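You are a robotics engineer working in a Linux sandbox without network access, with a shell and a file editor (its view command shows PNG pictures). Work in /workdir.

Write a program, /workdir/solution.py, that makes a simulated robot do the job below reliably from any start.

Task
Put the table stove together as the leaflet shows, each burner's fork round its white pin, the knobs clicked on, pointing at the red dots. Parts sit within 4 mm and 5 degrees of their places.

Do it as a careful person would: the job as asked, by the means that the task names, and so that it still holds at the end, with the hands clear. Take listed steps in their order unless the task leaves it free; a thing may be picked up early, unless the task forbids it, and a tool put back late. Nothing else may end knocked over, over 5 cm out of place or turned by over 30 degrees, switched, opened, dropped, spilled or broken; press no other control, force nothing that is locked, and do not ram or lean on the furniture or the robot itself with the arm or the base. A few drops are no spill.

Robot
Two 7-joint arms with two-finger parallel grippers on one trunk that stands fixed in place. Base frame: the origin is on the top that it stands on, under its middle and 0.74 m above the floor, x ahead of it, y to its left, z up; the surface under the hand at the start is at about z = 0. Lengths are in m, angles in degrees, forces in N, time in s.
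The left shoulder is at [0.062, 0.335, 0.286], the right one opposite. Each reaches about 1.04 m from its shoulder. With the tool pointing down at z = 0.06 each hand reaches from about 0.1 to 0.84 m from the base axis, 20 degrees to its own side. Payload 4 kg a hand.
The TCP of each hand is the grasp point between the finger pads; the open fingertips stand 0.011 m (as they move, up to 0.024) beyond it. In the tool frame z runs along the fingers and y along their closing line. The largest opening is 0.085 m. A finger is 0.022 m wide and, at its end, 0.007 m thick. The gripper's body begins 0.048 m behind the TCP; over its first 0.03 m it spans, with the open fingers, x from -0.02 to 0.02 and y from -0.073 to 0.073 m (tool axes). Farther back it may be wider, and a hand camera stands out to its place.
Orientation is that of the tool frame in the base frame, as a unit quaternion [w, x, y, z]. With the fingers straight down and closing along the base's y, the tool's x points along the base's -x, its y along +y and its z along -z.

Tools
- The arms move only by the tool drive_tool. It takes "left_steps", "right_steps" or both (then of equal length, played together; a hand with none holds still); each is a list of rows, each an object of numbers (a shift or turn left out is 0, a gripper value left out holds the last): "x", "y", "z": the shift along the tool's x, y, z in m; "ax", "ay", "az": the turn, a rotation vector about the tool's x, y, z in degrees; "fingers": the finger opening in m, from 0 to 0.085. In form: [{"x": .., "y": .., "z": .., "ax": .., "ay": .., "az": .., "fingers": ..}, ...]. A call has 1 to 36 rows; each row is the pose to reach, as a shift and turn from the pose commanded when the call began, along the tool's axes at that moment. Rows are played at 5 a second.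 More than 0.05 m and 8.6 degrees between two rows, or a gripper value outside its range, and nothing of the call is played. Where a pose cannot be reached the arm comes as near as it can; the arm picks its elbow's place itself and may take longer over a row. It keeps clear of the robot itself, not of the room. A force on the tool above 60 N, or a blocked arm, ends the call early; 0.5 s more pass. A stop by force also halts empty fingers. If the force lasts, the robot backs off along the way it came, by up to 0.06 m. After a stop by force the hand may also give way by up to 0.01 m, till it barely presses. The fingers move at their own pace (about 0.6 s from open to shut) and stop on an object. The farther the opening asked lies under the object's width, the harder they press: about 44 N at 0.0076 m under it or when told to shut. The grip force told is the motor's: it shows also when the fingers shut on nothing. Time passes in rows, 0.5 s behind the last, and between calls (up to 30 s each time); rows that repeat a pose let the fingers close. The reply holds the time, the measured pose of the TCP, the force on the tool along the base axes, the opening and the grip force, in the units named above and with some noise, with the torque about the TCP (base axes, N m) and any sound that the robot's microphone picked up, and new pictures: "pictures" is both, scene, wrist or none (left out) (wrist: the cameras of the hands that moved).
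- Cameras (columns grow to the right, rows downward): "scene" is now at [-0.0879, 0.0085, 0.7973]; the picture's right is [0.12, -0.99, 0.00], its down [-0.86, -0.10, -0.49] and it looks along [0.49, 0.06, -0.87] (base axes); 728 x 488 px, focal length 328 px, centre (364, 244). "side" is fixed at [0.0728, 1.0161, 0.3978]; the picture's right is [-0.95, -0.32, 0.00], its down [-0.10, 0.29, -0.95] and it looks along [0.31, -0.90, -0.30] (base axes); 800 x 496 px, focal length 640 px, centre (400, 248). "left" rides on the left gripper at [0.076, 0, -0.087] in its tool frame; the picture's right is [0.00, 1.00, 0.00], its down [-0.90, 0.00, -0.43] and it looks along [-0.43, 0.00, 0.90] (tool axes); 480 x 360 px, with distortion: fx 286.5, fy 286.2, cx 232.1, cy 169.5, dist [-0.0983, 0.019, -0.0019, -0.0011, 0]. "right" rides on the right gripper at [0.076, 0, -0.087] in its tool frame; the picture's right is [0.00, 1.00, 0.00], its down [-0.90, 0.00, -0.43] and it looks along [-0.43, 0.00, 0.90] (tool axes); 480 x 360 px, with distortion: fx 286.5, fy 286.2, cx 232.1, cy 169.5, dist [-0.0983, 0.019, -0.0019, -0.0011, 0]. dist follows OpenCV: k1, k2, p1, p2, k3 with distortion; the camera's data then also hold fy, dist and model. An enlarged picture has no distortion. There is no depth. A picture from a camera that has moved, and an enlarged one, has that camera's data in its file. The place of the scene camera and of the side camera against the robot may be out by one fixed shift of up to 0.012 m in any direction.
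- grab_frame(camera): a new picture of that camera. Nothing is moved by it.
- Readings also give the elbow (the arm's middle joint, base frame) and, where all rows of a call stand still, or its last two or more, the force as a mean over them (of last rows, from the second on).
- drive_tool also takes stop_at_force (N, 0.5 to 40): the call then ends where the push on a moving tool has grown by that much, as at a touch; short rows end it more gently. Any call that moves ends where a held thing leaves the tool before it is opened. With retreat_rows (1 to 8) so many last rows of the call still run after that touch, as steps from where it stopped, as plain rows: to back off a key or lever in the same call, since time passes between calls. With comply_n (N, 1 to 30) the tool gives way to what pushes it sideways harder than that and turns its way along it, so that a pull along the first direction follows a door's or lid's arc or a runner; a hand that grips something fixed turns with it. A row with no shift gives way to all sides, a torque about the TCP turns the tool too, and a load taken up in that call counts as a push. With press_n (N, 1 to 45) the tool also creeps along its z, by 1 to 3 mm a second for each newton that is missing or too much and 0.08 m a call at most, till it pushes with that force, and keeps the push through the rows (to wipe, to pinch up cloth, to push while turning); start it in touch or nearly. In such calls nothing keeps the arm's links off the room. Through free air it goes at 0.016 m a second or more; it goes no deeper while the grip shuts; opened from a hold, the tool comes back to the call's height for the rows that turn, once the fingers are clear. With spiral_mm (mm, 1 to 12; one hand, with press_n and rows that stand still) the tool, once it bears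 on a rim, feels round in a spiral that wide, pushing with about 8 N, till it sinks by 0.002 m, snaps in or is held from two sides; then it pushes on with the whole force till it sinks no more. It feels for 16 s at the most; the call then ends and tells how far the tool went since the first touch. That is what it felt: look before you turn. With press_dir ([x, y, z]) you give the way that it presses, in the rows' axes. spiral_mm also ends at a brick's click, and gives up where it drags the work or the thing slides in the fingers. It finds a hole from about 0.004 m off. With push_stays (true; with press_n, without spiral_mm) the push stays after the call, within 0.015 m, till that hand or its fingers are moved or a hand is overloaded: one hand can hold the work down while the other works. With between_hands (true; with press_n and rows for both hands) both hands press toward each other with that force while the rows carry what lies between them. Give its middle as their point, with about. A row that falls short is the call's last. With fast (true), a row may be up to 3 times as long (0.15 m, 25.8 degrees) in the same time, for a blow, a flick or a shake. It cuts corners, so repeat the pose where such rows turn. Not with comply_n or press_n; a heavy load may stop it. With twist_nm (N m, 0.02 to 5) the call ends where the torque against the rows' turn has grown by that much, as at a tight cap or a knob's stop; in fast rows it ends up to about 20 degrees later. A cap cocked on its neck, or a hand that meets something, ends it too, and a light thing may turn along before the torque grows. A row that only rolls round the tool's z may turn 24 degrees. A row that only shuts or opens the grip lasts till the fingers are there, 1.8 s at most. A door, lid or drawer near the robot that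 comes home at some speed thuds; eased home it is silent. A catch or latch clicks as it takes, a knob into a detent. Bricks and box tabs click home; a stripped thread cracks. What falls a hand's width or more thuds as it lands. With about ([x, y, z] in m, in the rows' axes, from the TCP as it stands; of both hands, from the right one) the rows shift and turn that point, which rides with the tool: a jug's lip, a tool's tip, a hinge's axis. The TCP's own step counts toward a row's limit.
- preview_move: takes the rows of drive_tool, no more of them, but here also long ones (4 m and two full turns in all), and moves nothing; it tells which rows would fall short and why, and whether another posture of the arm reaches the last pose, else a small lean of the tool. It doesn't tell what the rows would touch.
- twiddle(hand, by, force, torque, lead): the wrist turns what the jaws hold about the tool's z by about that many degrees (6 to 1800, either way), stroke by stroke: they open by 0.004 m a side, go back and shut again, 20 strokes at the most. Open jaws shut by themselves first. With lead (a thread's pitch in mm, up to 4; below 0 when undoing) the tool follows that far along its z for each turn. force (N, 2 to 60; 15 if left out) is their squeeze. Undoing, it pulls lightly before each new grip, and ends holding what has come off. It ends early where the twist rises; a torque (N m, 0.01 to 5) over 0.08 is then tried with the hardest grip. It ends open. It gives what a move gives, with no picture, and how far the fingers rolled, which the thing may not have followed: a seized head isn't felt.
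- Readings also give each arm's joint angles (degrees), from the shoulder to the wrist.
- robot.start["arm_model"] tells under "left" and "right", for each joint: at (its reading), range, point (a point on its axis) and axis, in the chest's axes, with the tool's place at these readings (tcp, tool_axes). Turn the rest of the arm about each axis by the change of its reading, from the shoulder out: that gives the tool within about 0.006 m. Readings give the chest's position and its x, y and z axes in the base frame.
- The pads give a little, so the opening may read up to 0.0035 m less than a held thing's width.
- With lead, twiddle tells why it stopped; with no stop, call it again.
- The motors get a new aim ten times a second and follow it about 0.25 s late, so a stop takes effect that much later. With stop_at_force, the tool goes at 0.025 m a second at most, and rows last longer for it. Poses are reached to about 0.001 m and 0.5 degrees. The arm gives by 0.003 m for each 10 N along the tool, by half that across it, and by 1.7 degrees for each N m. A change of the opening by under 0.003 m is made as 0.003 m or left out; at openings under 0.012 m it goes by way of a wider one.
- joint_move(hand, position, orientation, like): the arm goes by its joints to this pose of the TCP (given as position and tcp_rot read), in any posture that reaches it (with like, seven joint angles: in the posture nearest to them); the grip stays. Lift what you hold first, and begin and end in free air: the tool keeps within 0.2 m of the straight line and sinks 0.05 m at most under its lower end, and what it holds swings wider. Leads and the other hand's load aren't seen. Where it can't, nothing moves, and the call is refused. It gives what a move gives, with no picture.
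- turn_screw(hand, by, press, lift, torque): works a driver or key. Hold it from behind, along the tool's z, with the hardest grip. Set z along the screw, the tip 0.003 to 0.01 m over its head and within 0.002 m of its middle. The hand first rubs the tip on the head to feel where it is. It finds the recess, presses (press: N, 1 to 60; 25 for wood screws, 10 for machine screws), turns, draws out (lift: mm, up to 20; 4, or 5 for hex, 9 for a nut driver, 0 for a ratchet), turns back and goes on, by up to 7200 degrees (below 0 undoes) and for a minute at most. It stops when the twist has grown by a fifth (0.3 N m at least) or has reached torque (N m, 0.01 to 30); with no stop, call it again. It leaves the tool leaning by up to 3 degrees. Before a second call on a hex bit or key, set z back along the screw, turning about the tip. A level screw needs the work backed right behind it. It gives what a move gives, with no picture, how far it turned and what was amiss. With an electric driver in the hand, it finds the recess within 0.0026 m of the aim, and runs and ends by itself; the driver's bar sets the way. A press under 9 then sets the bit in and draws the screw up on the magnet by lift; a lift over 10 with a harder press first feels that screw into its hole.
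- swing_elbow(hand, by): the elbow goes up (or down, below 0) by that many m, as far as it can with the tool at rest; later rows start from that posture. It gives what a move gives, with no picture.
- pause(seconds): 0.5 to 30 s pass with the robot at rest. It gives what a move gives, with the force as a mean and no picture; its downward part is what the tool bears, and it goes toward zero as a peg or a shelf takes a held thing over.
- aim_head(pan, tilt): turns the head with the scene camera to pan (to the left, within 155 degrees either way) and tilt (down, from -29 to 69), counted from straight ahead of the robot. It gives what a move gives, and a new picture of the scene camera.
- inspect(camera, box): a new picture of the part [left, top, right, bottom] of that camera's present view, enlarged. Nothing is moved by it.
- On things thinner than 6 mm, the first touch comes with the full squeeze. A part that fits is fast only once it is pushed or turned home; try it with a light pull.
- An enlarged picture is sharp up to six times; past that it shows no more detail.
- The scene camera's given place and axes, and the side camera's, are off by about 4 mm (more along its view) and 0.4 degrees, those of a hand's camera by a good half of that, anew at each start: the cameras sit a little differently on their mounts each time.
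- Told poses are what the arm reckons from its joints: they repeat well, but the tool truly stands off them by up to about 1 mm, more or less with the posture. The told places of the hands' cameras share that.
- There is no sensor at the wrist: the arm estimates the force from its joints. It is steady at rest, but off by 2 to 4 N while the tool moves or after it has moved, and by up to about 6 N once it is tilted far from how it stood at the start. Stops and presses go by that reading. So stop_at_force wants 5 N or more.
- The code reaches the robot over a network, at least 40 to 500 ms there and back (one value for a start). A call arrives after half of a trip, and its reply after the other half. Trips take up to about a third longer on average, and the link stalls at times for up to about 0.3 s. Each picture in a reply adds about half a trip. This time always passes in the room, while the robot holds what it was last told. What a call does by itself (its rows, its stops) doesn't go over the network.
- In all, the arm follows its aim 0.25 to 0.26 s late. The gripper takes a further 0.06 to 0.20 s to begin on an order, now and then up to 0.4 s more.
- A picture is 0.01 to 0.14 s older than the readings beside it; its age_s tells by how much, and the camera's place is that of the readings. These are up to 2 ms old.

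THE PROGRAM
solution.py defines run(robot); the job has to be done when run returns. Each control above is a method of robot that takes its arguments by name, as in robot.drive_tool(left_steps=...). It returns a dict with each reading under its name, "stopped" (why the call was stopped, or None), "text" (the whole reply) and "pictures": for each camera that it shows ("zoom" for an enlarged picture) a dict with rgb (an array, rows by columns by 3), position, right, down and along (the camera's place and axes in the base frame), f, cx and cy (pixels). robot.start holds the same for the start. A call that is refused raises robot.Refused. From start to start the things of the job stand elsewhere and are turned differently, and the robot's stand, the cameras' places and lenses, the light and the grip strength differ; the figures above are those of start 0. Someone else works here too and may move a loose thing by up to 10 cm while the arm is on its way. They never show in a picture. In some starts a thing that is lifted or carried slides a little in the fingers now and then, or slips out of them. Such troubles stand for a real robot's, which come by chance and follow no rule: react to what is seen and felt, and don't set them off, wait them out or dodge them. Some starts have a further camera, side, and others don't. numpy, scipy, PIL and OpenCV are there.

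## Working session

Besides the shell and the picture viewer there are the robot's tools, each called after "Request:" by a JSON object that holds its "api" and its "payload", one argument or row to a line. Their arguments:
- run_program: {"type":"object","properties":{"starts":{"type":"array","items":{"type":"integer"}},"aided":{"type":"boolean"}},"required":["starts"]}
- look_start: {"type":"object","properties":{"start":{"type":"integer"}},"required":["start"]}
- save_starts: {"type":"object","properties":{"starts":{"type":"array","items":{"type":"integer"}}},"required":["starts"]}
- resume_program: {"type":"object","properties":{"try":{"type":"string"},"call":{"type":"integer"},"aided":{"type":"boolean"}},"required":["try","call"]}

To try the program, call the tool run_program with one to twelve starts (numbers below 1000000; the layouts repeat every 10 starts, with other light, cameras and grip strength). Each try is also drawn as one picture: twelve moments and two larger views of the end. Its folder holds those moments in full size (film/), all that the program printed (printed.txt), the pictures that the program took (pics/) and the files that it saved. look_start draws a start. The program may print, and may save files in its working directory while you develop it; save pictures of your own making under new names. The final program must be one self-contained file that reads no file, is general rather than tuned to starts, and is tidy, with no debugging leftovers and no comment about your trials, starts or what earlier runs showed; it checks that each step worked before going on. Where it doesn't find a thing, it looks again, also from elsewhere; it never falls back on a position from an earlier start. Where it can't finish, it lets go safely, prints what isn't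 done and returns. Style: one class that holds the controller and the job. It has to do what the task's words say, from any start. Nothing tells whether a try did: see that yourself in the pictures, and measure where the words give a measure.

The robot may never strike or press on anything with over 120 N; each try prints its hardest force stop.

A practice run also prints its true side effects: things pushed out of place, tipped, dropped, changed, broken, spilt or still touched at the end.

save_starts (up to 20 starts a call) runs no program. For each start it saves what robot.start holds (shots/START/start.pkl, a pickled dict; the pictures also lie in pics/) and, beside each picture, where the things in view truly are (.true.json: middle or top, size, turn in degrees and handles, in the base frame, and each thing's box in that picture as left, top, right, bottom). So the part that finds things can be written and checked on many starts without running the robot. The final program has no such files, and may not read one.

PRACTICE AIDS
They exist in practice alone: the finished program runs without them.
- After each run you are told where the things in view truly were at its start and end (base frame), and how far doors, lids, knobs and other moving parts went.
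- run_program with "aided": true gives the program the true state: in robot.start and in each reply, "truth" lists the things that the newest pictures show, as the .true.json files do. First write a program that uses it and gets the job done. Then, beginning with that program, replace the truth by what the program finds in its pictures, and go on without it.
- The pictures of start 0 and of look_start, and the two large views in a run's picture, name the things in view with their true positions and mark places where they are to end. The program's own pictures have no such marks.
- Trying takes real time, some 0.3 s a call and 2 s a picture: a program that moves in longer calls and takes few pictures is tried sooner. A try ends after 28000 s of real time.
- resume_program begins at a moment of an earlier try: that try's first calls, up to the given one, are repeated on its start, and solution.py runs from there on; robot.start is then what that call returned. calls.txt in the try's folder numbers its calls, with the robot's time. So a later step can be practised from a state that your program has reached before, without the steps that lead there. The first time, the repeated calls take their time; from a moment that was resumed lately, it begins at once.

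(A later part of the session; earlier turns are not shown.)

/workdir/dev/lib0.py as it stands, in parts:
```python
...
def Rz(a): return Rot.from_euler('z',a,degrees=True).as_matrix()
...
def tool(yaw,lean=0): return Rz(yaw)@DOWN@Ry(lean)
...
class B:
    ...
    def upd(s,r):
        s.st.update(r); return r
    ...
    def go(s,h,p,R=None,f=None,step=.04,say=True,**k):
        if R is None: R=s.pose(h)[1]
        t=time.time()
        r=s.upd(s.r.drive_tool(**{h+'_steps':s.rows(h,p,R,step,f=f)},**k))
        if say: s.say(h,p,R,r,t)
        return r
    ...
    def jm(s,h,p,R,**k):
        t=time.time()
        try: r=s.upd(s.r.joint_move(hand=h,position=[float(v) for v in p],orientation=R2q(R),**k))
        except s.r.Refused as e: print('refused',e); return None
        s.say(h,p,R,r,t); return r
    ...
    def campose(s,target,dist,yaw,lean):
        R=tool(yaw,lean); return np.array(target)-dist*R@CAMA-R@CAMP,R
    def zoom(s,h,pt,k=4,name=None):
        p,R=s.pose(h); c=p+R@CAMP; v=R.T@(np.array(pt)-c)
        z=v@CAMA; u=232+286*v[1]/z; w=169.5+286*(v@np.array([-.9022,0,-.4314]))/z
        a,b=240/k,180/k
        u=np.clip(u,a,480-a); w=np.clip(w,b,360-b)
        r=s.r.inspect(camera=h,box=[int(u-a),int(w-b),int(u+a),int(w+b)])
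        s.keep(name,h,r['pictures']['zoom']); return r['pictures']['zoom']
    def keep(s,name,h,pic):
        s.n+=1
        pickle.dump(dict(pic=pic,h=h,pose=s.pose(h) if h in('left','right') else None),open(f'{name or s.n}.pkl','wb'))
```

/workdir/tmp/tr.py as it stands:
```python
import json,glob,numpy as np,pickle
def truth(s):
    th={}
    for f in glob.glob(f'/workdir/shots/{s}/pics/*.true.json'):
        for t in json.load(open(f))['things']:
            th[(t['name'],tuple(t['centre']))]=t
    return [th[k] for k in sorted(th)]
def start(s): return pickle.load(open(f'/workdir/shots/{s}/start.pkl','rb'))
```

Request:
{"api": "run_program", "payload": {
  "starts": [0],
  "aided": true
}}

```text
start 0: the program ran to its end; ended at 25 s after 27 calls; force stops 0; side effects: none; picture: runs/004_start0/film.png
truly, at the start (base frame, m): table stove middle [0.329, -0.001, 0.057], turned 6.0 degrees; drip pan middle [0.231, 0.308, 0.008], turned -85.0 degrees; large burner middle [0.277, 0.467, 0.016], turned 70.0 degrees; large flame ring middle [0.225, 0.195, 0.01], turned 0.0 degrees; large burner cap middle [0.654, 0.468, 0.008], turned 35.0 degrees; pan support middle [0.458, 0.378, 0.037], turned -94.0 degrees; knob ring middle [0.406, 0.2, 0.005], turned -119.0 degrees; drip pan middle [0.281, -0.242, 0.008], turned -83.0 degrees; small burner middle [0.316, -0.397, 0.016], turned 77.0 degrees; small flame ring middle [0.164, -0.405, 0.01], turned -90.0 degrees; small burner cap middle [0.574, -0.46, 0.008], turned -75.0 degrees; pan support middle [0.582, -0.305, 0.037], turned 3.0 degrees; knob ring middle [0.402, -0.315, 0.005], turned -83.0 degrees; gas knob middle [0.195, 0.47, 0.014], turned -130.0 degrees; gas knob middle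 [0.39, -0.452, 0.014], turned 48.0 degrees; leaflet middle [0.685, 0.049, 0.133], turned -92.0 degrees
truly, at the end (base frame, m): table stove middle [0.329, -0.001, 0.057], turned 6.0 degrees; drip pan middle [0.231, 0.308, 0.008], turned -85.0 degrees; large burner middle [0.277, 0.467, 0.016], turned 70.0 degrees; large flame ring middle [0.225, 0.195, 0.01], turned 0.0 degrees; large burner cap middle [0.654, 0.468, 0.008], turned 35.0 degrees; pan support middle [0.458, 0.378, 0.037], turned -94.0 degrees; knob ring middle [0.406, 0.2, 0.005], turned -119.0 degrees; drip pan middle [0.281, -0.242, 0.008], turned -83.0 degrees; small burner middle [0.316, -0.397, 0.016], turned 77.0 degrees; small flame ring middle [0.164, -0.405, 0.01], turned -90.0 degrees; small burner cap middle [0.574, -0.46, 0.008], turned -75.0 degrees; pan support middle [0.582, -0.305, 0.037], turned 3.0 degrees; knob ring middle [0.402, -0.315, 0.005], turned -83.0 degrees; gas knob middle [0.195, 0.47, 0.014], turned -130.0 degrees; gas knob middle [0.39, -0.452, 0.014], turned 48.0 degrees; leaflet middle [0.685, 0.049, 0.133], turned -92.0 degrees
 0.037], 'size': [0.151, 0.151, 0.074], 'yaw': -94.0, 'tilt': 0, 'foot_top_z': [0.0, 0.074]}, {'name': 'knob ring', 'centre': [0.406, 0.2, 0.005], 'size': [0.048, 0.048, 0.009], 'yaw': -119.0, 'tilt': 0, 'foot_top_z': [0.0, 0.009]}, {'name': 'drip pan', 'centre': [0.281, -0.242, 0.008], 'size': [0.13, 0.13, 0.016], 'yaw': -83.0, 'tilt': 0, 'foot_top_z': [0.0, 0.016]}, {'name': 'small burner', 'centre': [0.316, -0.397, 0.016], 'size': [0.042, 0.053, 0.031], 'yaw': 77.0, 'tilt': 0, 'foot_top_z': [0.0, 0.031]}, {'name': 'small flame ring', 'centre': [0.164, -0.405, 0.01], 'size': [0.042, 0.042, 0.019], 'yaw': -90.0, 'tilt': 0, 'foot_top_z':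 [0.0, 0.019]}, {'name': 'small burner cap', 'centre': [0.574, -0.46, 0.008], 'size': [0.044, 0.044, 0.016], 'yaw': -75.0, 'tilt': 0, 'foot_top_z': [0.0, 0.016]}, {'name': 'pan support', 'centre': [0.582, -0.305, 0.037], 'size': [0.151, 0.151, 0.074], 'yaw': 3.0, 'tilt': 0, 'foot_top_z': [0.0, 0.074]}, {'name': 'knob ring', 'centre': [0.402, -0.315, 0.005], 'size': [0.048, 0.048, 0.009], 'yaw': -83.0, 'tilt': 0, 'foot_top_z': [0.0, 0.009]}, {'name': 'gas knob', 'centre': [0.195, 0.47, 0.014], 'size': [0.036, 0.036, 0.027], 'yaw': -130.0, 'tilt': 0, 'foot_top_z': [0.0, 0.027]}, {'name': 'gas knob', 'centre': [0.39, -0.452, 0.014], 'size': [0.036, 0.036, 0.027], 'yaw': 48.0, 'tilt': 0, 'foot_top_z': [0.0, 0.027]}, {'name': 'leaflet', 'centre': [0.685, 0.049, 0.133], 'size': [0.42, 0.193, 0.265], 'yaw': -92.0, 'tilt': 0, 'foot_top_z': [0.0, 0.265]}], 'pictures': {}}
go left [ 0.3498 -0.002   0.3138] err [0.3 0.4 0.1] [-0.14  0.15 -0.09] q [27.7, 34.3, -19.5, 65.4, -7.4, 100.1, 134.2] F [-1.1, 1.7, -0.6] w 0.0853 None t 6.5 0.5
go left [0.2593 0.0286 0.1688] err [-0.2 -0.1  0.1] [ 0.   -0.09  0.  ] q [28.3, 31.5, -20.3, 100.0, -8.5, 67.9, 137.0] F [-0.8, -0.2, 0.2] w 0.0853 None t 10.9 0.7
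go left [ 0.2724 -0.0957  0.1688] err [ 0.4 -0.  -0.7] [ 0.22 -0.21 -0.05] q [40.3, 42.7, -19.2, 78.2, -8.1, 75.5, 126.7] F [0.0, 1.2, 1.4] w 0.0853 None t 13.1 0.6
go left [ 0.2138 -0.0797  0.2186] err [0.6 0.1 0.8] [-0.22  0.06 -0.02] q [52.8, 24.1, -23.2, 95.1, 10.4, 62.7, 131.0] F [0.1, 0.6, -1.8] w 0.0853 None t 15.6 0.8
go left [ 0.2262 -0.0096  0.1921] err [-0.7 -0.  -0. ] [ 0.09 -0.1  -0.01] q [-2.9, 17.2, -70.0, 130.3, 26.1, 21.0, 174.7] F [0.7, 2.2, -0.4] w 0.0853 None t 18.2 1.0
go left [0.35 0.1  0.3 ] err [ 0.3  0.6 -0.2] [0.23 0.   0.34] q [-5.9, 17.3, -57.6, 96.0, 15.2, 75.1, 125.2] F [-0.7, 0.5, -0.5] w 0.0853 None t 22.4 1.1
```

```bash
cd /workdir; ls runs/004_start0; cut -c1-900 runs/004_start0/printed.txt | grep -v "^go left" | grep -v "^\[{'name"
cat > dev/mont.py <<'E'
import sys,pickle,cv2,numpy as np
def load(f):
    if f.endswith('.pkl'): return pickle.load(open(f,'rb'))['pic']['rgb'][:,:,::-1]
    return cv2.imread(f)
def mont(ims,cols,out,w=None,gain=1):
    w=w or max(i.shape[1] for i in ims)
    ims=[cv2.resize(np.ascontiguousarray(i),(w,int(i.shape[0]*w/i.shape[1])),interpolation=cv2.INTER_AREA if w<i.shape[1] else cv2.INTER_CUBIC) for i in ims]
    h=max(i.shape[0] for i in ims); rows=-(-len(ims)//cols)
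    M=np.zeros((rows*h,cols*w,3),np.uint8)
    for k,i in enumerate(ims): M[k//cols*h:k//cols*h+i.shape[0],k%cols*w:k%cols*w+w]=i
    if gain!=1: M=(255*(M/255.)**(1/gain)).astype(np.uint8)
    cv2.imwrite(out,M)
if __name__=='__main__':
    cols,w,g=int(sys.argv[1]),int(sys.argv[2]),float(sys.argv[3])
    mont([load(f) for f in sys.argv[4:]],cols,'/workdir/tmp/a.png',w,g)
E
cd runs/004_start0; python3 ../../dev/mont.py 3 480 1.2 top0.pkl top1.pkl top3.pkl sock_top.pkl shaft_top.pkl shaft_side.pkl sock_side.pkl side0.pkl side1.pkl side2.pkl side3.pkl side4.pkl
```

```text
calls.txt
film
film.png
pics
printed.txt
shaft_side.pkl
shaft_top.pkl
side0.pkl
side1.pkl
side2.pkl
side3.pkl
side4.pkl
sock_side.pkl
sock_top.pkl
solution.py
top0.pkl
top1.pkl
top2.pkl
top3.pkl
top4.pkl
/workdir/runs/004_start0 ['.link', 'solution.py', 'printed.txt', 'pics'] 2
go right [ 0.35 -0.45  0.35] err [ 0.   0.2 -0.4] [ 0.   -0.11  0.  ] q [95.2, -44.8, 61.4, 99.7, 39.3, 102.2, 147.2] F [0.5, 1.2, 0.2] w 0.0853 None t 2.6 0.9
t: 2.6
left_position: [0.3652, 0.0892, 0.3707]
left_tcp_rot: [0.0, 0.0, 1.0, 0.0]
left_contact_force: [-0.1, 0.0, 0.0]
left_moment: [0.0, -0.01, 0.0]
left_grip_width: 0.0853
left_grip_force: 0.1
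left_joint angles: [24.6, 11.2, -16.9, 82.8, 3.2, 86.5, 138.6]
left_elbow: [0.1349, 0.302, 0.6991]
right_position: [0.35, -0.4498, 0.3496]
right_tcp_rot: [0.001, 0.0, 1.0, 0.0]
right_contact_force: [0.5, 1.2, 0.2]
right_moment: [-0.09, 0.28, -0.04]
right_grip_width: 0.0853
right_grip_force: 0.0
right_joint angles: [95.2, -44.8, 61.4, 99.7, 39.3, 102.2, 147.2]
right_elbow: [0.0951, -0.6201, 0.5891]
right joints allow a turn about the tool's z of: [360.0, -40.0]
chest position: [-0.0001, 0.0002, 0.2856]
chest axes: [[1.0, 0.0, 0.0], [0.0, 1.0, 0.0], [0.0, 0.0, 1.0]]
head pan, tilt: [6.7, 60.5]
dict_keys(['stopped', 'text', 't', 'left_position', 'left_tcp_rot', 'left_contact_force', 'left_moment', 'left_grip_width', 'left_grip_force', 'left_joint angles', 'left_elbow', 'right_position', 'right_tcp_rot', 'right_contact_force', 'right_moment', 'right_grip_width', 'right_grip_force', 'right_joint angles', 'right_elbow', "right joints allow a turn about the tool's z of", 'chest position', 'chest axes', 'head pan, tilt', 'truth', 'pictures'])
0.2039940357208252 {'stopped': None, 'text': 'right hand would fall short: row 1 (row 1: joint 4 at its end (1 is at the shoulder); short by 0.142 m and 0.0 degrees; no clear posture reaches the last pose from here; it does with the tool turned by [0.0, 30.0, 0.0] degrees about the base axes)', 'right hand would fall short': 'row 1 (row 1: joint 4 at its end (1 is at the shoulder); short by 0.142 m and 0.0 degrees; no clear posture reaches the last pose from here; it does with the tool turned by [0.0, 30.0, 0.0] degrees about the base axes)', 'truth': [{'name': 'table stove', 'centre': [0.329, -0.001, 0.057], 'size': [0.398, 0.25, 0.113], 'yaw': 6.0, 'tilt': 0, 'foot_top_z': [0.0, 0.113]}, {'name': 'drip pan', 'centre': [0.231, 0.308, 0.008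], 'size': [0.13, 0.13, 0.016], 'yaw': -85.0, 'tilt': 0, 'foot_top_z': [0.0, 0.016]}, {'name': 'large burner', 'centre': [0.277, 0.467, 0.016], 'size'
0.20113468170166016 {'stopped': None, 'text': 'every row is in reach', 'every row is in reach': '', 'truth': [{'name': 'table stove', 'centre': [0.329, -0.001, 0.057], 'size': [0.398, 0.25, 0.113], 'yaw': 6.0, 'tilt': 0, 'foot_top_z': [0.0, 0.113]}, {'name': 'drip pan', 'centre': [0.231, 0.308, 0.008], 'size': [0.13, 0.13, 0.016], 'yaw': -85.0, 'tilt': 0, 'foot_top_z': [0.0, 0.016]}, {'name': 'large burner', 'centre': [0.277, 0.467, 0.016], 'size': [0.054, 0.065, 0.031], 'yaw': 70.0, 'tilt': 0, 'foot_top_z': [0.0, 0.031]}, {'name': 'large flame ring', 'centre': [0.225, 0.195, 0.01], 'size': [0.054, 0.054, 0.019], 'yaw': 0.0, 'tilt': 0, 'foot_top_z': [0.0, 0.019]}, {'name': 'large burner cap', 'centre': [0.654, 0.468, 0.008], 'size': [0.056, 0.056, 0.016], 'yaw': 35.0, 'tilt': 0, 'foot_top_z': [0.0, 0.016]}, {'name': 'pan support', 'centre': [0.458, 0.378, 0.037], 'size': [0.151, 0.151, 0
0.22623276710510254 {'stopped': None, 'text': 'right hand would fall short: row 1 (row 1: joint 4 at its end (1 is at the shoulder); short by 0.192 m and 20.0 degrees; no clear posture reaches the last pose from here)', 'right hand would fall short': 'row 1 (row 1: joint 4 at its end (1 is at the shoulder); short by 0.192 m and 20.0 degrees; no clear posture reaches the last pose from here)', 'truth': [{'name': 'table stove', 'centre': [0.329, -0.001, 0.057], 'size': [0.398, 0.25, 0.113], 'yaw': 6.0, 'tilt': 0, 'foot_top_z': [0.0, 0.113]}, {'name': 'drip pan', 'centre': [0.231, 0.308, 0.008], 'size': [0.13, 0.13, 0.016], 'yaw': -85.0, 'tilt': 0, 'foot_top_z': [0.0, 0.016]}, {'name': 'large burner', 'centre': [0.277, 0.467, 0.016], 'size':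 [0.054, 0.065, 0.031], 'yaw': 70.0, 'tilt': 0, 'foot_top_z': [0.0, 0.031]}, {'name': 'large flame ring', 'centre': [0.225, 0.195, 0.01], 'size': [0.054
0.2597019672393799 {'stopped': None, 'text': 'right hand would fall short: row 1 (row 1: joint 6, 7 at its end (1 is at the shoulder); short by 0.206 m and 108.0 degrees; another posture of the arm reaches the last pose)', 'right hand would fall short': 'row 1 (row 1: joint 6, 7 at its end (1 is at the shoulder); short by 0.206 m and 108.0 degrees; another posture of the arm reaches the last pose)', 'truth': [{'name': 'table stove', 'centre': [0.329, -0.001, 0.057], 'size': [0.398, 0.25, 0.113], 'yaw': 6.0, 'tilt': 0, 'foot_top_z': [0.0, 0.113]}, {'name': 'drip pan', 'centre': [0.231, 0.308, 0.008], 'size': [0.13, 0.13, 0.016], 'yaw': -85.0, 'tilt': 0, 'foot_top_z': [0.0, 0.016]}, {'name': 'large burner', 'centre': [0.277, 0.467, 0.016], 'size': [0.054, 0.065, 0.031], 'yaw': 70.0, 'tilt': 0, 'foot_top_z': [0.0, 0.031]}, {'name': 'large flame ring', 'centre': [0.225, 0.195, 0.01], 'size':
0.17004656791687012 {'stopped': None, 'text': 'every row is in reach', 'every row is in reach': '', 'truth': [{'name': 'table stove', 'centre': [0.329, -0.001, 0.057], 'size': [0.398, 0.25, 0.113], 'yaw': 6.0, 'tilt': 0, 'foot_top_z': [0.0, 0.113]}, {'name': 'drip pan', 'centre': [0.231, 0.308, 0.008], 'size': [0.13, 0.13, 0.016], 'yaw': -85.0, 'tilt': 0, 'foot_top_z': [0.0, 0.016]}, {'name': 'large burner', 'centre': [0.277, 0.467, 0.016], 'size': [0.054, 0.065, 0.031], 'yaw': 70.0, 'tilt': 0, 'foot_top_z': [0.0, 0.031]}, {'name': 'large flame ring', 'centre': [0.225, 0.195, 0.01], 'size': [0.054, 0.054, 0.019], 'yaw': 0.0, 'tilt': 0, 'foot_top_z': [0.0, 0.019]}, {'name': 'large burner cap', 'centre': [0.654, 0.468, 0.008], 'size': [0.056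, 0.056, 0.016], 'yaw': 35.0, 'tilt': 0, 'foot_top_z': [0.0, 0.016]}, {'name': 'pan support', 'centre': [0.458, 0.378, 0.037], 'size': [0.151, 0.151, 0
0.25214648246765137 {'stopped': None, 'text': 'right hand would fall short: row 1 (row 1: joint 1 at its end (1 is at the shoulder); short by 0.49 m and 31.0 degrees; no clear posture reaches the last pose from here; it does with the tool turned by [29.0, 8.0, 0.0] degrees about the base axes)', 'right hand would fall short': 'row 1 (row 1: joint 1 at its end (1 is at the shoulder); short by 0.49 m and 31.0 degrees; no clear posture reaches the last pose from here; it does with the tool turned by [29.0, 8.0, 0.0] degrees about the base axes)', 'truth': [{'name': 'table stove', 'centre': [0.329, -0.001, 0.057], 'size': [0.398, 0.25, 0.113], 'yaw': 6.0, 'tilt': 0, 'foot_top_z': [0.0, 0.113]}, {'name': 'drip pan', 'centre': [0.231, 0.308, 0.008], 'size': [0.13, 0.13, 0.016], 'yaw': -85.0, 'tilt': 0, 'foot_top_z': [0.0, 0.016]}, {'name': 'large burner', 'centre': [0.277, 0.467, 0.016], 'size
```

View /workdir/tmp/a.png

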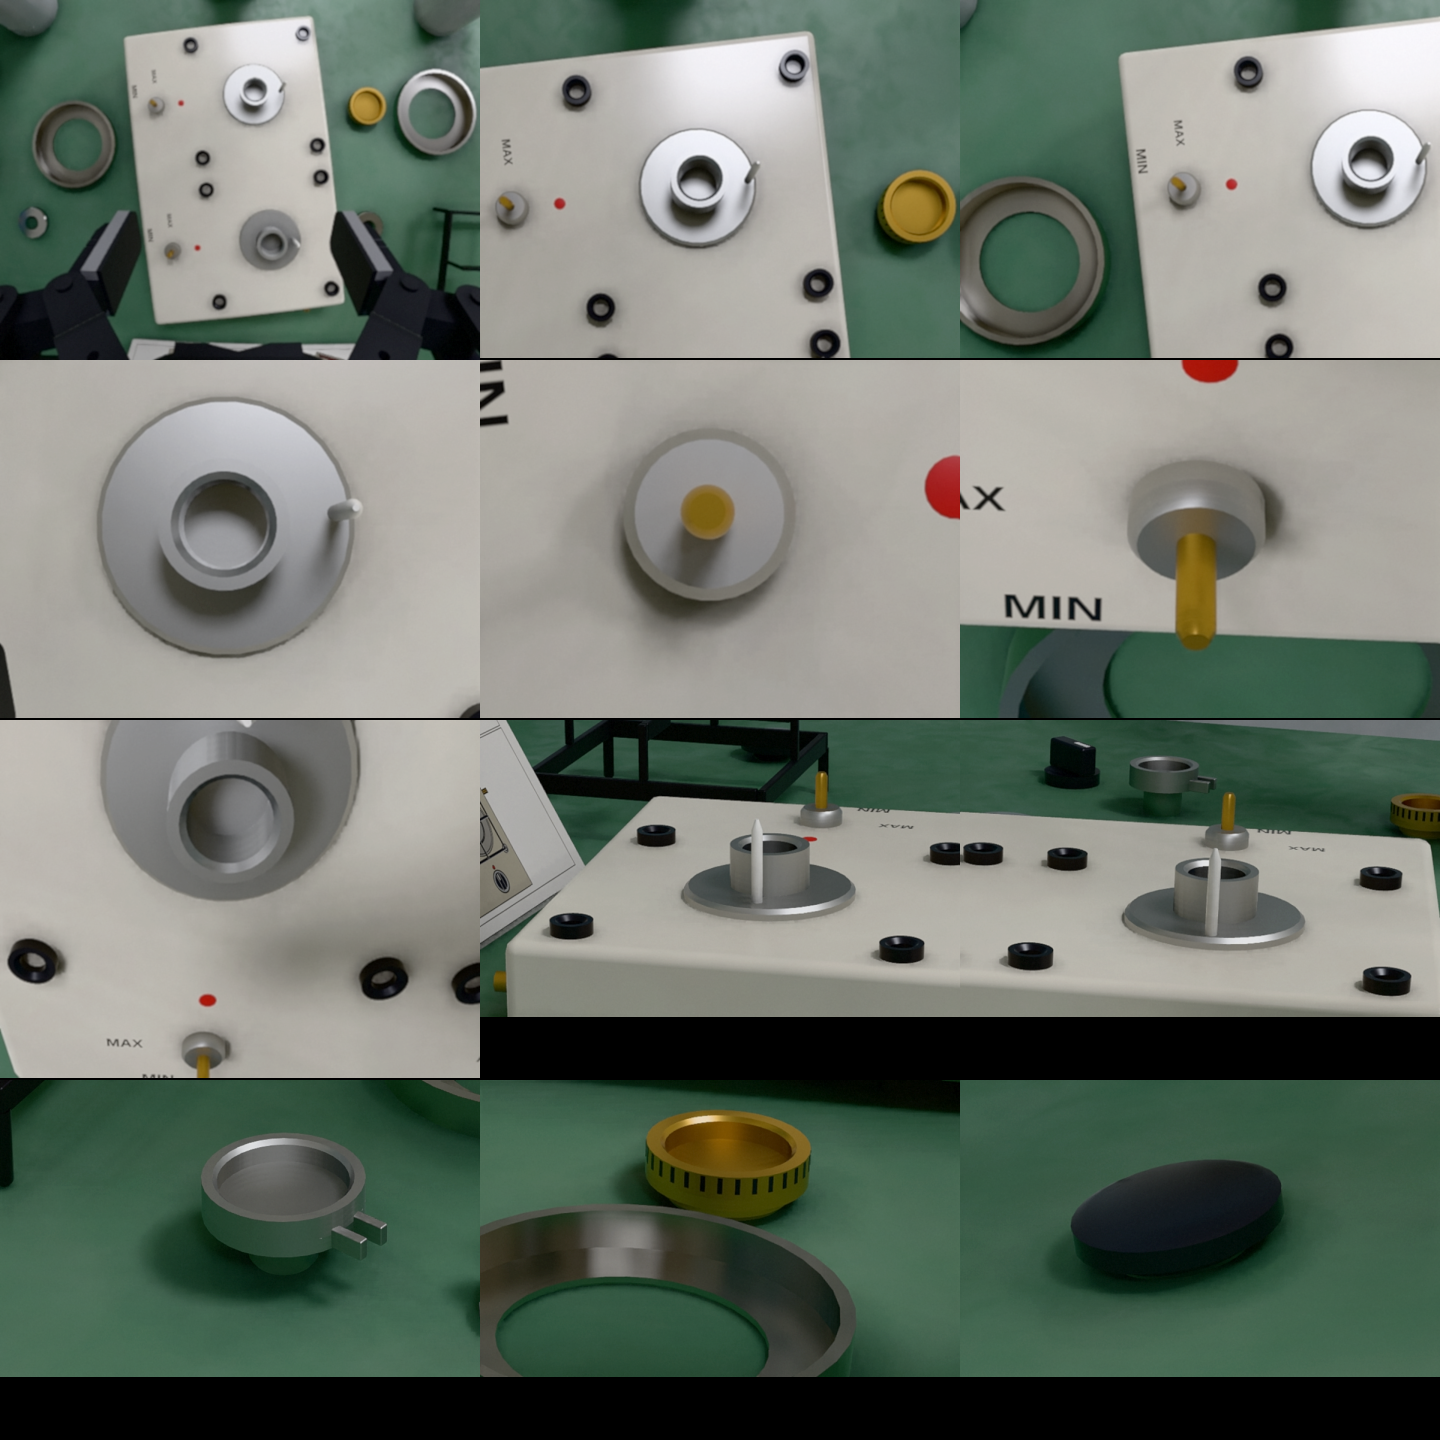

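```bash
cd /workdir; cat > dev/e2.py <<'E'
def run(robot):
    b=B(robot); T=robot.start['truth']
    def pz(cam,pt,k,name):
        c=robot.start['pictures'][cam]; H,W=c['rgb'].shape[:2]; v=np.array(pt)-c['position']; z=v@c['along']
        u=c['cx']+c['f']*(v@c['right'])/z; w=c['cy']+c['f']*(v@c['down'])/z
        a,bb=W/2/k,H/2/k; u=np.clip(u,a,W-a); w=np.clip(w,bb,H-bb)
        b.keep(name,cam,robot.inspect(camera=cam,box=[int(u-a),int(w-bb),int(u+a),int(w+bb)])['pictures']['zoom'])
    S=lambda a,c,z:np.array([.329,-.001,0])+Rz(6)@np.array([a,c,z])
    for t in T:
        if t['name'] in('leaflet',): continue
        n=t['name'].replace(' ','_')+('L' if t['centre'][1]>0 else 'R')
        pz('side',t['centre'],{'pan support':3.5,'drip pan':4,'table stove':2.5}.get(t['name'],6),'s_'+n)
    pz('side',S(-.097,.04,.08),6,'s_sockL'); pz('side',S(.08,.04,.08),6,'s_sockS')
    b.jm('right',[.3,-.6,.35],tool(-45),like=[45,20,0,90,0,70,0])
    h='left'
    for i,(yaw,lean,d) in enumerate([(0,25.5,.33),(0,0,.33),(-60,0,.3),(-120,0,.3),(-180,10,.3),(-180,-10,.3),(-240,10,.33),(-270,25,.33),(-90,-15,.28)]):
        p,R=b.campose(S(-.01,0,.065),d,yaw,lean); p+=.03*R[:,0]*-1
        if i==8: b.go(h,p+[0,0,.1],tool(-180))
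        b.go(h,p,R); b.upd(robot.pause(seconds=.5))
        b.keep(f'v{i}',h,robot.inspect(camera=h,box=[0,0,480,360])['pictures']['zoom'])
        b.zoom(h,S(-.097,.0,.07),2,f'v{i}a'); b.zoom(h,S(.08,.0,.07),2,f'v{i}b')
    for t in T:
        if t['name'] in('leaflet','table stove') or t['centre'][1]<0: continue
        n=t['name'].replace(' ','_'); c=np.array(t['centre']); big=t['size'][0]>.1
        az=np.degrees(np.arctan2(c[1]-.33,c[0]-.06))
        near=np.hypot(c[1]-.33,c[0]-.06)<.4
        yaw=az-180
        for j,lean in enumerate((25.5,-5) if near else (25.5,10)):
            p,R=b.campose(c,.3 if big else .24,yaw,lean)
            if j==0: b.go(h,p+[0,0,.1],R)
            b.go(h,p,R); b.upd(robot.pause(seconds=.5))
            b.zoom(h,c,{'pan support':1.5,'drip pan':2.2}.get(t['name'],4),f'p_{n}{j}')
E
cat dev/lib0.py dev/e2.py > solution.py
```

```text
(no output)
```

Request:
{"api": "run_program", "payload": {
  "starts": [0],
  "aided": true
}}

```text
start 0: the program ran to its end; ended at 105 s after 113 calls; force stops 0; side effects: none; picture: runs/005_start0/film.png
truly, at the start (base frame, m): table stove middle [0.329, -0.001, 0.057], turned 6.0 degrees; drip pan middle [0.231, 0.308, 0.008], turned -85.0 degrees; large burner middle [0.277, 0.467, 0.016], turned 70.0 degrees; large flame ring middle [0.225, 0.195, 0.01], turned 0.0 degrees; large burner cap middle [0.654, 0.468, 0.008], turned 35.0 degrees; pan support middle [0.458, 0.378, 0.037], turned -94.0 degrees; knob ring middle [0.406, 0.2, 0.005], turned -119.0 degrees; drip pan middle [0.281, -0.242, 0.008], turned -83.0 degrees; small burner middle [0.316, -0.397, 0.016], turned 77.0 degrees; small flame ring middle [0.164, -0.405, 0.01], turned -90.0 degrees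; small burner cap middle [0.574, -0.46, 0.008], turned -75.0 degrees; pan support middle [0.582, -0.305, 0.037], turned 3.0 degrees; knob ring middle [0.402, -0.315, 0.005], turned -83.0 degrees; gas knob middle [0.195, 0.47, 0.014], turned -130.0 degrees; gas knob middle [0.39, -0.452, 0.014], turned 48.0 degrees; leaflet middle [0.685, 0.049, 0.133], turned -92.0 degrees
truly, at the end (base frame, m): table stove middle [0.329, -0.001, 0.057], turned 6.0 degrees; drip pan middle [0.231, 0.308, 0.008], turned -85.0 degrees; large burner middle [0.277, 0.467, 0.016], turned 70.0 degrees; large flame ring middle [0.225, 0.195, 0.01], turned 0.0 degrees; large burner cap middle [0.654, 0.468, 0.008], turned 35.0 degrees; pan support middle [0.458, 0.378, 0.037], turned -94.0 degrees; knob ring middle [0.406, 0.2, 0.005], turned -119.0 degrees; drip pan middle [0.281, -0.242, 0.008], turned -83.0 degrees; small burner middle [0.316, -0.397, 0.016], turned 77.0 degrees; small flame ring middle [0.164, -0.405, 0.01], turned -90.0 degrees; small burner cap middle [0.574, -0.46, 0.008], turned -75.0 degrees; pan support middle [0.582, -0.305, 0.037], turned 3.0 degrees; knob ring middle [0.402, -0.315, 0.005], turned -83.0 degrees; gas knob middle [0.195, 0.47, 0.014], turned -130.0 degrees; gas knob middle [0.39, -0.452, 0.014], turned 48.0 degrees
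] F [1.3, -0.1, -1.9] w 0.0853 None t 70.8 0.5
go left [0.2011 0.2146 0.1388] err [ 50.8  18.4 103.8] [-8.48 17.31 75.36] q [-5.5, 67.7, -145.8, 133.4, 40.7, 117.5, 175.3] F [1.4, 0.0, -1.9] w 0.0853 None t 72.0 0.5
go left [0.255  0.1705 0.1366] err [ -3.2  62.5 106. ] [ -8.94 -15.54  77.61] q [-5.5, 67.7, -145.8, 133.4, 40.7, 117.5, 175.3] F [1.2, 0.0, -1.9] w 0.0853 None t 75.0 0.5
go left [0.6239 0.461  0.2368] err [-372.  -228.     5.8] [-14.26  11.03  23.45] q [-5.5, 67.7, -145.8, 133.4, 40.7, 117.5, 175.3] F [1.1, 0.0, -1.9] w 0.0853 None t 78.0 0.5
go left [0.6239 0.461  0.1368] err [-372.  -228.   105.8] [-14.26  11.03  23.45] q [-5.5, 67.7, -145.8, 133.4, 40.7, 117.5, 175.3] F [1.1, -0.1, -1.9] w 0.0853 None t 79.2 0.5
go left [0.6585 0.469  0.1403] err [-406.6 -236.   102.3] [-7.61 -3.07 24.71] q [-5.5, 67.7, -145.8, 133.4, 40.7, 117.5, 175.3] F [1.3, -0.3, -1.9] w 0.0853 None t 82.2 0.4
go left [0.4274 0.3743 0.3258] err [-175.6 -141.3  -83.2] [-13.7   11.83  29.6 ] q [-5.5, 67.7, -145.8, 133.4, 40.7, 117.5, 175.3] F [1.2, -0.1, -1.8] w 0.0853 None t 85.1 1.9
go left [0.4274 0.3743 0.2258] err [-175.6 -141.3   16.8] [-13.7   11.83  29.6 ] q [-5.5, 67.7, -145.8, 133.4, 40.7, 117.5, 175.3] F [1.1, 0.0, -2.0] w 0.0853 None t 86.1 0.6
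go left [0.4786 0.3805 0.2271] err [-226.8 -147.5   15.5] [-7.8  -2.66 30.91] q [-5.5, 67.7, -145.8, 133.4, 40.7, 117.5, 175.3] F [1.4, 0.0, -2.0] w 0.0853 None t 89.1 0.5
go left [0.3771 0.2109 0.2338] err [-125.3   22.1    8.8] [-10.83  15.2   56.84] q [-5.5, 67.7, -145.8, 133.4, 40.7, 117.5, 175.3] F [1.2, -0.1, -1.8] w 0.0853 None t 92.0 0.5
go left [0.3771 0.2109 0.1338] err [-125.3   22.1  108.8] [-10.83  15.2   56.84] q [-5.5, 67.7, -145.8, 133.4, 40.7, 117.5, 175.3] F [1.4, 0.0, -2.0] w 0.0853 None t 93.2 0.5
go left [0.4422 0.1864 0.1316] err [-190.4   46.6  111. ] [ -6.09 -16.24  59.07] q [-5.5, 67.7, -145.8, 133.4, 40.7, 117.5, 175.3] F [1.1, 0.0, -1.9] w 0.0853 None t 96.2 0.4
go left [0.1735 0.4477 0.2428] err [ 7.840e+01 -2.147e+02 -2.000e-01] [-16.7    6.49  -9.24] q [-5.6, 67.7, -145.8, 133.4, 40.7, 117.5, 175.3] F [1.2, 0.1, -1.9] w 0.0853 None t 99.2 0.6
go left [0.1735 0.4477 0.1428] err [  78.4 -214.7   99.8] [-16.7    6.49  -9.24] q [-5.5, 67.7, -145.8, 133.4, 40.7, 117.5, 175.3] F [1.1, 0.0, -1.8] w 0.0853 None t 100.3 0.5
go left [0.2219 0.4979 0.1406] err [  30.  -264.9  102. ] [  3.67 -16.18  -7.09] q [-5.6, 67.7, -145.8, 133.4, 40.7, 117.5, 175.3] F [1.1, 0.2, -2.0] w 0.0853 None t 103.1 0.5
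```

```bash
cd /workdir; head -22 runs/005_start0/printed.txt | cut -c1-190; cd runs/005_start0;  python3 ../../dev/mont.py 3 500 1.6 s_large_burnerL.pkl s_large_flame_ringL.pkl s_large_burner_capL.pkl s_drip_panL.pkl s_gas_knobL.pkl s_knob_ringL.pkl s_pan_supportL.pkl s_small_burnerR.pkl s_sockS.pkl
```

```text
go right [ 0.3  -0.6   0.35] err [-0.6 -0.3  0.1] [-0.04 -0.11  0.08] q [78.1, -49.6, 64.7, 92.7, 46.2, 107.1, 128.0] F [0.8, 3.6, -0.6] w 0.0853 None t 12.0 1.1
go left [ 0.377  -0.002   0.2709] err [-0.4 -0.2 -0.5] [ 0.2   0.15 -0.16] q [26.9, 38.7, -18.9, 65.4, -5.7, 96.4, 136.5] F [-1.3, 2.4, 0.1] w 0.0853 None t 13.7 0.9
go left [ 0.2827 -0.002   0.2757] err [0.6 0.3 0.4] [-0.46 -0.11 -0.23] q [40.0, 15.4, -20.3, 95.5, 5.5, 69.7, 118.6] F [-1.2, 2.5, -0.9] w 0.0853 None t 18.4 0.8
go left [0.3073 0.0182 0.2487] err [-0.4  0.2 -0.2] [ 0.45 -0.13 -0.  ] q [24.2, 19.7, -36.8, 98.3, 13.1, 66.6, 175.3] F [-0.6, 0.6, 0.2] w 0.0853 None t 23.8 1.2
go left [0.3308 0.0182 0.2487] err [-2.6  0.3  0.5] [-0.31  0.08  7.32] q [11.7, 74.0, -121.1, 95.9, 68.6, 117.5, 175.3] F [0.7, 0.7, -1.0] w 0.0853 None t 29.4 1.4
go left [ 0.3102 -0.002   0.2499] err [16.2 20.3 -1.3] [-5.82  8.96 66.57] q [11.9, 74.0, -121.0, 96.0, 68.4, 117.4, 175.5] F [0.6, 1.0, -0.7] w 0.0853 None t 33.5 0.5
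go left [ 0.374  -0.002   0.2418] err [-48.1  20.1   5.9] [ 5.82 -8.72 66.56] q [11.9, 74.0, -120.9, 96.1, 68.4, 117.4, 175.4] F [0.6, 1.2, -0.7] w 0.0853 None t 37.5 0.5
go left [ 0.3187 -0.0014  0.2788] err [  6.2  19.4 -30.6] [ -1.14  12.1  125.93] q [12.1, 73.8, -120.8, 96.5, 68.5, 117.4, 175.5] F [0.8, 1.7, -1.1] w 0.0853 None t 41.5 0.9
go left [0.3191 0.0541 0.2713] err [  5.1 -35.7 -23.8] [  6.37  34.44 152.22] q [11.8, 74.0, -121.2, 97.1, 68.6, 117.1, 175.7] F [0.4, 1.2, -1.1] w 0.0853 None t 45.6 0.7
go left [0.3191 0.0551 0.3211] err [  3.9 -35.8 -73.6] [-0.85 -0.12 65.76] q [11.7, 73.9, -121.2, 97.3, 68.4, 117.0, 175.5] F [0.5, 0.9, -2.3] w 0.0853 None t 49.6 0.5
go left [0.3191 0.0551 0.2211] err [-0.4 -0.4  0.5] [ 0.13 -0.08  0.01] q [-6.8, 73.7, -121.5, 114.6, 67.4, 96.6, 153.9] F [0.8, 2.3, -0.3] w 0.0853 None t 51.3 0.6
go left [0.2004 0.3119 0.2968] err [  60.4 -132.5  -38.8] [-15.61  17.43  47.81] q [-1.8, 68.7, -141.4, 126.4, 48.4, 117.6, 175.4] F [0.9, -0.1, -2.6] w 0.0853 None t 56.7 1.0
go left [0.2004 0.3119 0.1968] err [  53.7 -123.    56. ] [-14.51  16.04  44.41] q [-1.4, 68.1, -142.3, 128.8, 46.5, 117.1, 175.8] F [-0.6, 2.4, -2.5] w 0.0853 None t 57.7 0.7
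go left [0.2997 0.2992 0.1863] err [ -46.  -109.5   65.1] [ -6.   -13.92  47.29] q [-1.5, 68.2, -142.3, 129.1, 46.5, 117.0, 175.7] F [-0.6, 2.5, -2.3] w 0.0853 None t 60.8 0.6
go left [0.2509 0.4505 0.2448] err [   0.4 -235.4    5.3] [-17.07   8.74   4.82] q [-3.8, 67.1, -144.4, 131.4, 42.8, 117.2, 175.3] F [0.1, 1.1, -0.8] w 0.0853 None t 63.8 0.5
go left [0.2509 0.4505 0.1448] err [ 2.000e-01 -2.195e+02  9.800e+01] [-15.79   8.44   4.42] q [-5.3, 67.6, -145.5, 133.3, 40.9, 117.3, 175.2] F [0.8, -0.5, -1.4] w 0.0853 None t 64.9 0.5
go left [0.3097 0.4877 0.1426] err [ -57.8 -254.6  100. ] [  1.7  -16.5    6.59] q [-5.6, 67.8, -145.8, 133.4, 40.7, 117.5, 175.3] F [1.2, 0.0, -2.0] w 0.0853 None t 67.8 0.4
go left [0.2011 0.2146 0.2388] err [50.8 18.4  3.8] [-8.48 17.31 75.36] q [-5.5, 67.7, -145.8, 133.4, 40.7, 117.5, 175.3] F [1.3, -0.1, -1.9] w 0.0853 None t 70.8 0.5
go left [0.2011 0.2146 0.1388] err [ 50.8  18.4 103.8] [-8.48 17.31 75.36] q [-5.5, 67.7, -145.8, 133.4, 40.7, 117.5, 175.3] F [1.4, 0.0, -1.9] w 0.0853 None t 72.0 0.5
go left [0.255  0.1705 0.1366] err [ -3.2  62.5 106. ] [ -8.94 -15.54  77.61] q [-5.5, 67.7, -145.8, 133.4, 40.7, 117.5, 175.3] F [1.2, 0.0, -1.9] w 0.0853 None t 75.0 0.5
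go left [0.6239 0.461  0.2368] err [-372.  -228.     5.8] [-14.26  11.03  23.45] q [-5.5, 67.7, -145.8, 133.4, 40.7, 117.5, 175.3] F [1.1, 0.0, -1.9] w 0.0853 None t 78.0 0.5
go left [0.6239 0.461  0.1368] err [-372.  -228.   105.8] [-14.26  11.03  23.45] q [-5.5, 67.7, -145.8, 133.4, 40.7, 117.5, 175.3] F [1.1, -0.1, -1.9] w 0.0853 None t 79.2 0.5
```

View /workdir/tmp/a.png

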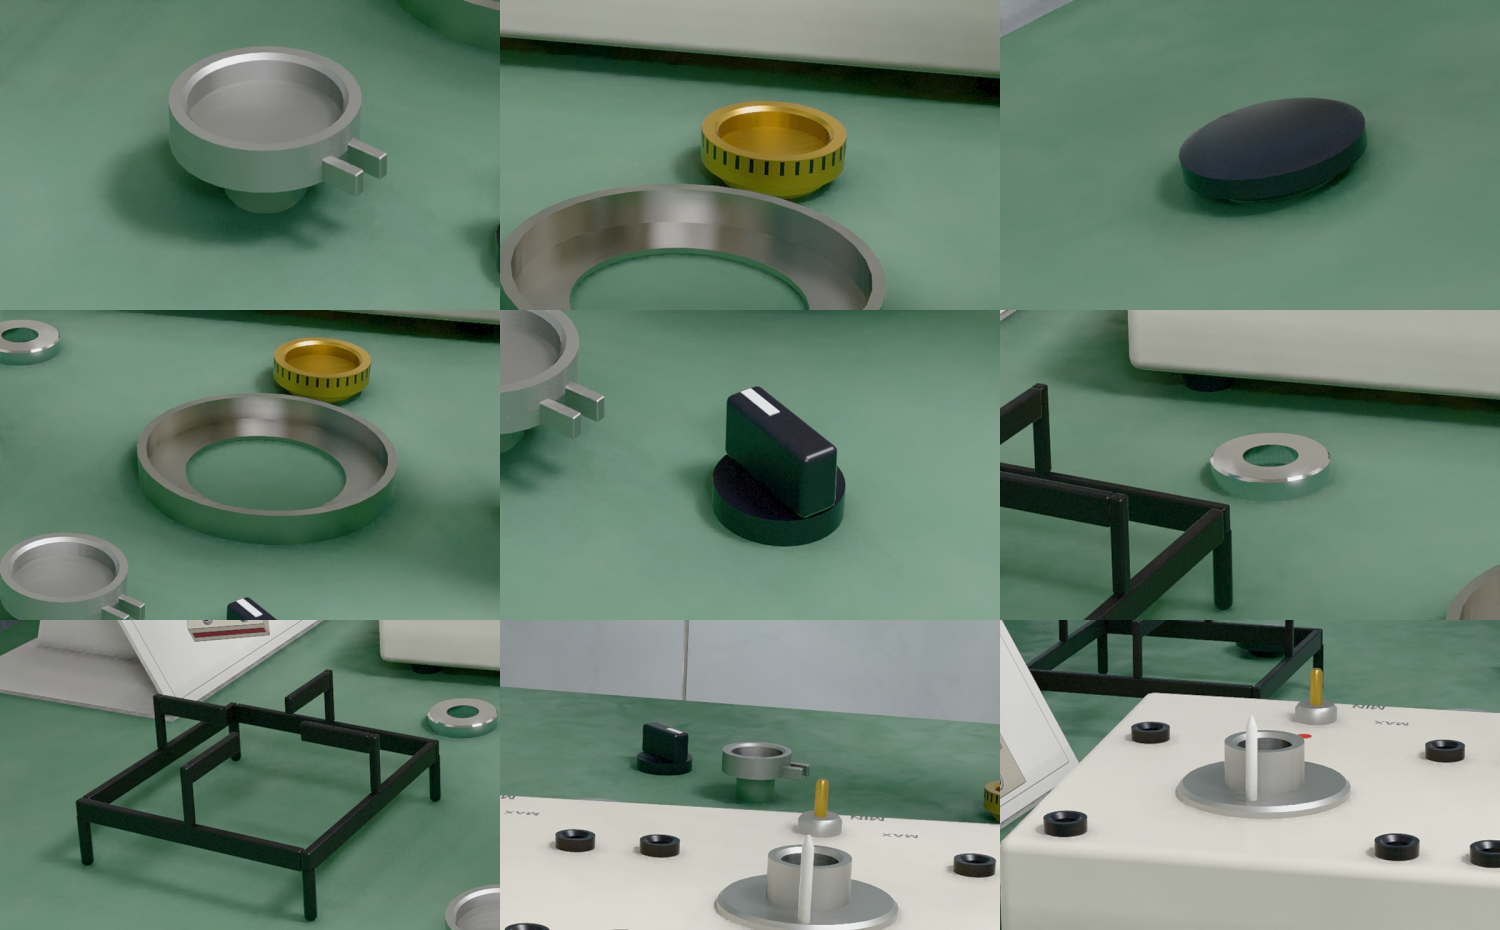

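```bash
cd /workdir; cat > tmp/k.py <<'E'
import sys; sys.path.insert(0,'/workdir/tmp')
from tr import *
from scipy.spatial.transform import Rotation as Rot
np.set_printoptions(precision=4,suppress=True,linewidth=170)
def zero(m):
    P=np.array(m['point']);A=np.array(m['axis']);A/=np.linalg.norm(A,axis=1)[:,None]; t=np.array(m['tcp']);R=np.array(m['tool_axes']).T
    for i in range(7):
        r=Rot.from_rotvec(A[i]*np.radians(-m['at'][i])).as_matrix(); o=P[i].copy()
        P[i:]=(P[i:]-o)@r.T+o; A[i:]=A[i:]@r.T; t=r@(t-o)+o; R=r@R
    return P,A,t,R
for s in (0,1,5):
  for h in('left','right'):
    P,A,t,R=zero(start(s)['arm_model'][h]); 
    if s==0: print(h);print(np.c_[P,A]);
    print(t,R.T.ravel())
E
python3 tmp/k.py; cd runs/005_start0; python3 ../../dev/mont.py 2 700 1.2 s_table_stoveR.pkl ../../shots/6/pics/000_side.png ../../shots/7/pics/000_side.png ../../shots/4/pics/000_side.png
```

```text
left
[[ 0.06    0.33   -0.1283  0.      0.     -1.    ]
 [ 0.06    0.3354  0.      0.0001  1.     -0.    ]
 [ 0.06    0.3418  0.2105  0.0001  0.      1.    ]
 [ 0.06    0.3354  0.4208  0.0001  1.      0.    ]
 [ 0.06    0.329   0.6292 -0.     -0.      1.    ]
 [ 0.06    0.3288  0.7351  0.0001  1.      0.0001]
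 [ 0.06    0.3287  0.9026 -0.     -0.0001  1.    ]]
[0.06   0.3286 1.0446] [-1.      0.0001 -0.     -0.0001 -1.     -0.0001 -0.     -0.0001  1.    ]
right
[[ 0.06   -0.33   -0.1283  0.      0.      1.    ]
 [ 0.06   -0.3354  0.      0.      1.     -0.    ]
 [ 0.06   -0.3417  0.2104  0.0001 -0.     -1.    ]
 [ 0.06   -0.3353  0.4208 -0.      1.      0.    ]
 [ 0.06   -0.329   0.6292  0.0001  0.0001 -1.    ]
 [ 0.06   -0.3289  0.7352 -0.0001  1.      0.0001]
 [ 0.06   -0.3287  0.9027  0.0001  0.0002 -1.    ]]
[ 0.0599 -0.3287  1.0447] [-1.     -0.0001 -0.0001  0.0001 -1.     -0.0002 -0.0001 -0.0002  1.    ]
[0.06   0.3287 1.0446] [-1.     -0.0001  0.      0.0001 -1.      0.0001  0.      0.0001  1.    ]
[ 0.0599 -0.3286  1.0446] [-1.     -0.0001 -0.      0.0001 -1.      0.     -0.      0.      1.    ]
[0.0599 0.3287 1.0445] [-1.      0.0001  0.     -0.0001 -1.      0.0001  0.      0.0001  1.    ]
[ 0.0598 -0.3288  1.0447] [-1.     -0.0001 -0.0002  0.0001 -1.     -0.0001 -0.0002 -0.0001  1.    ]
```

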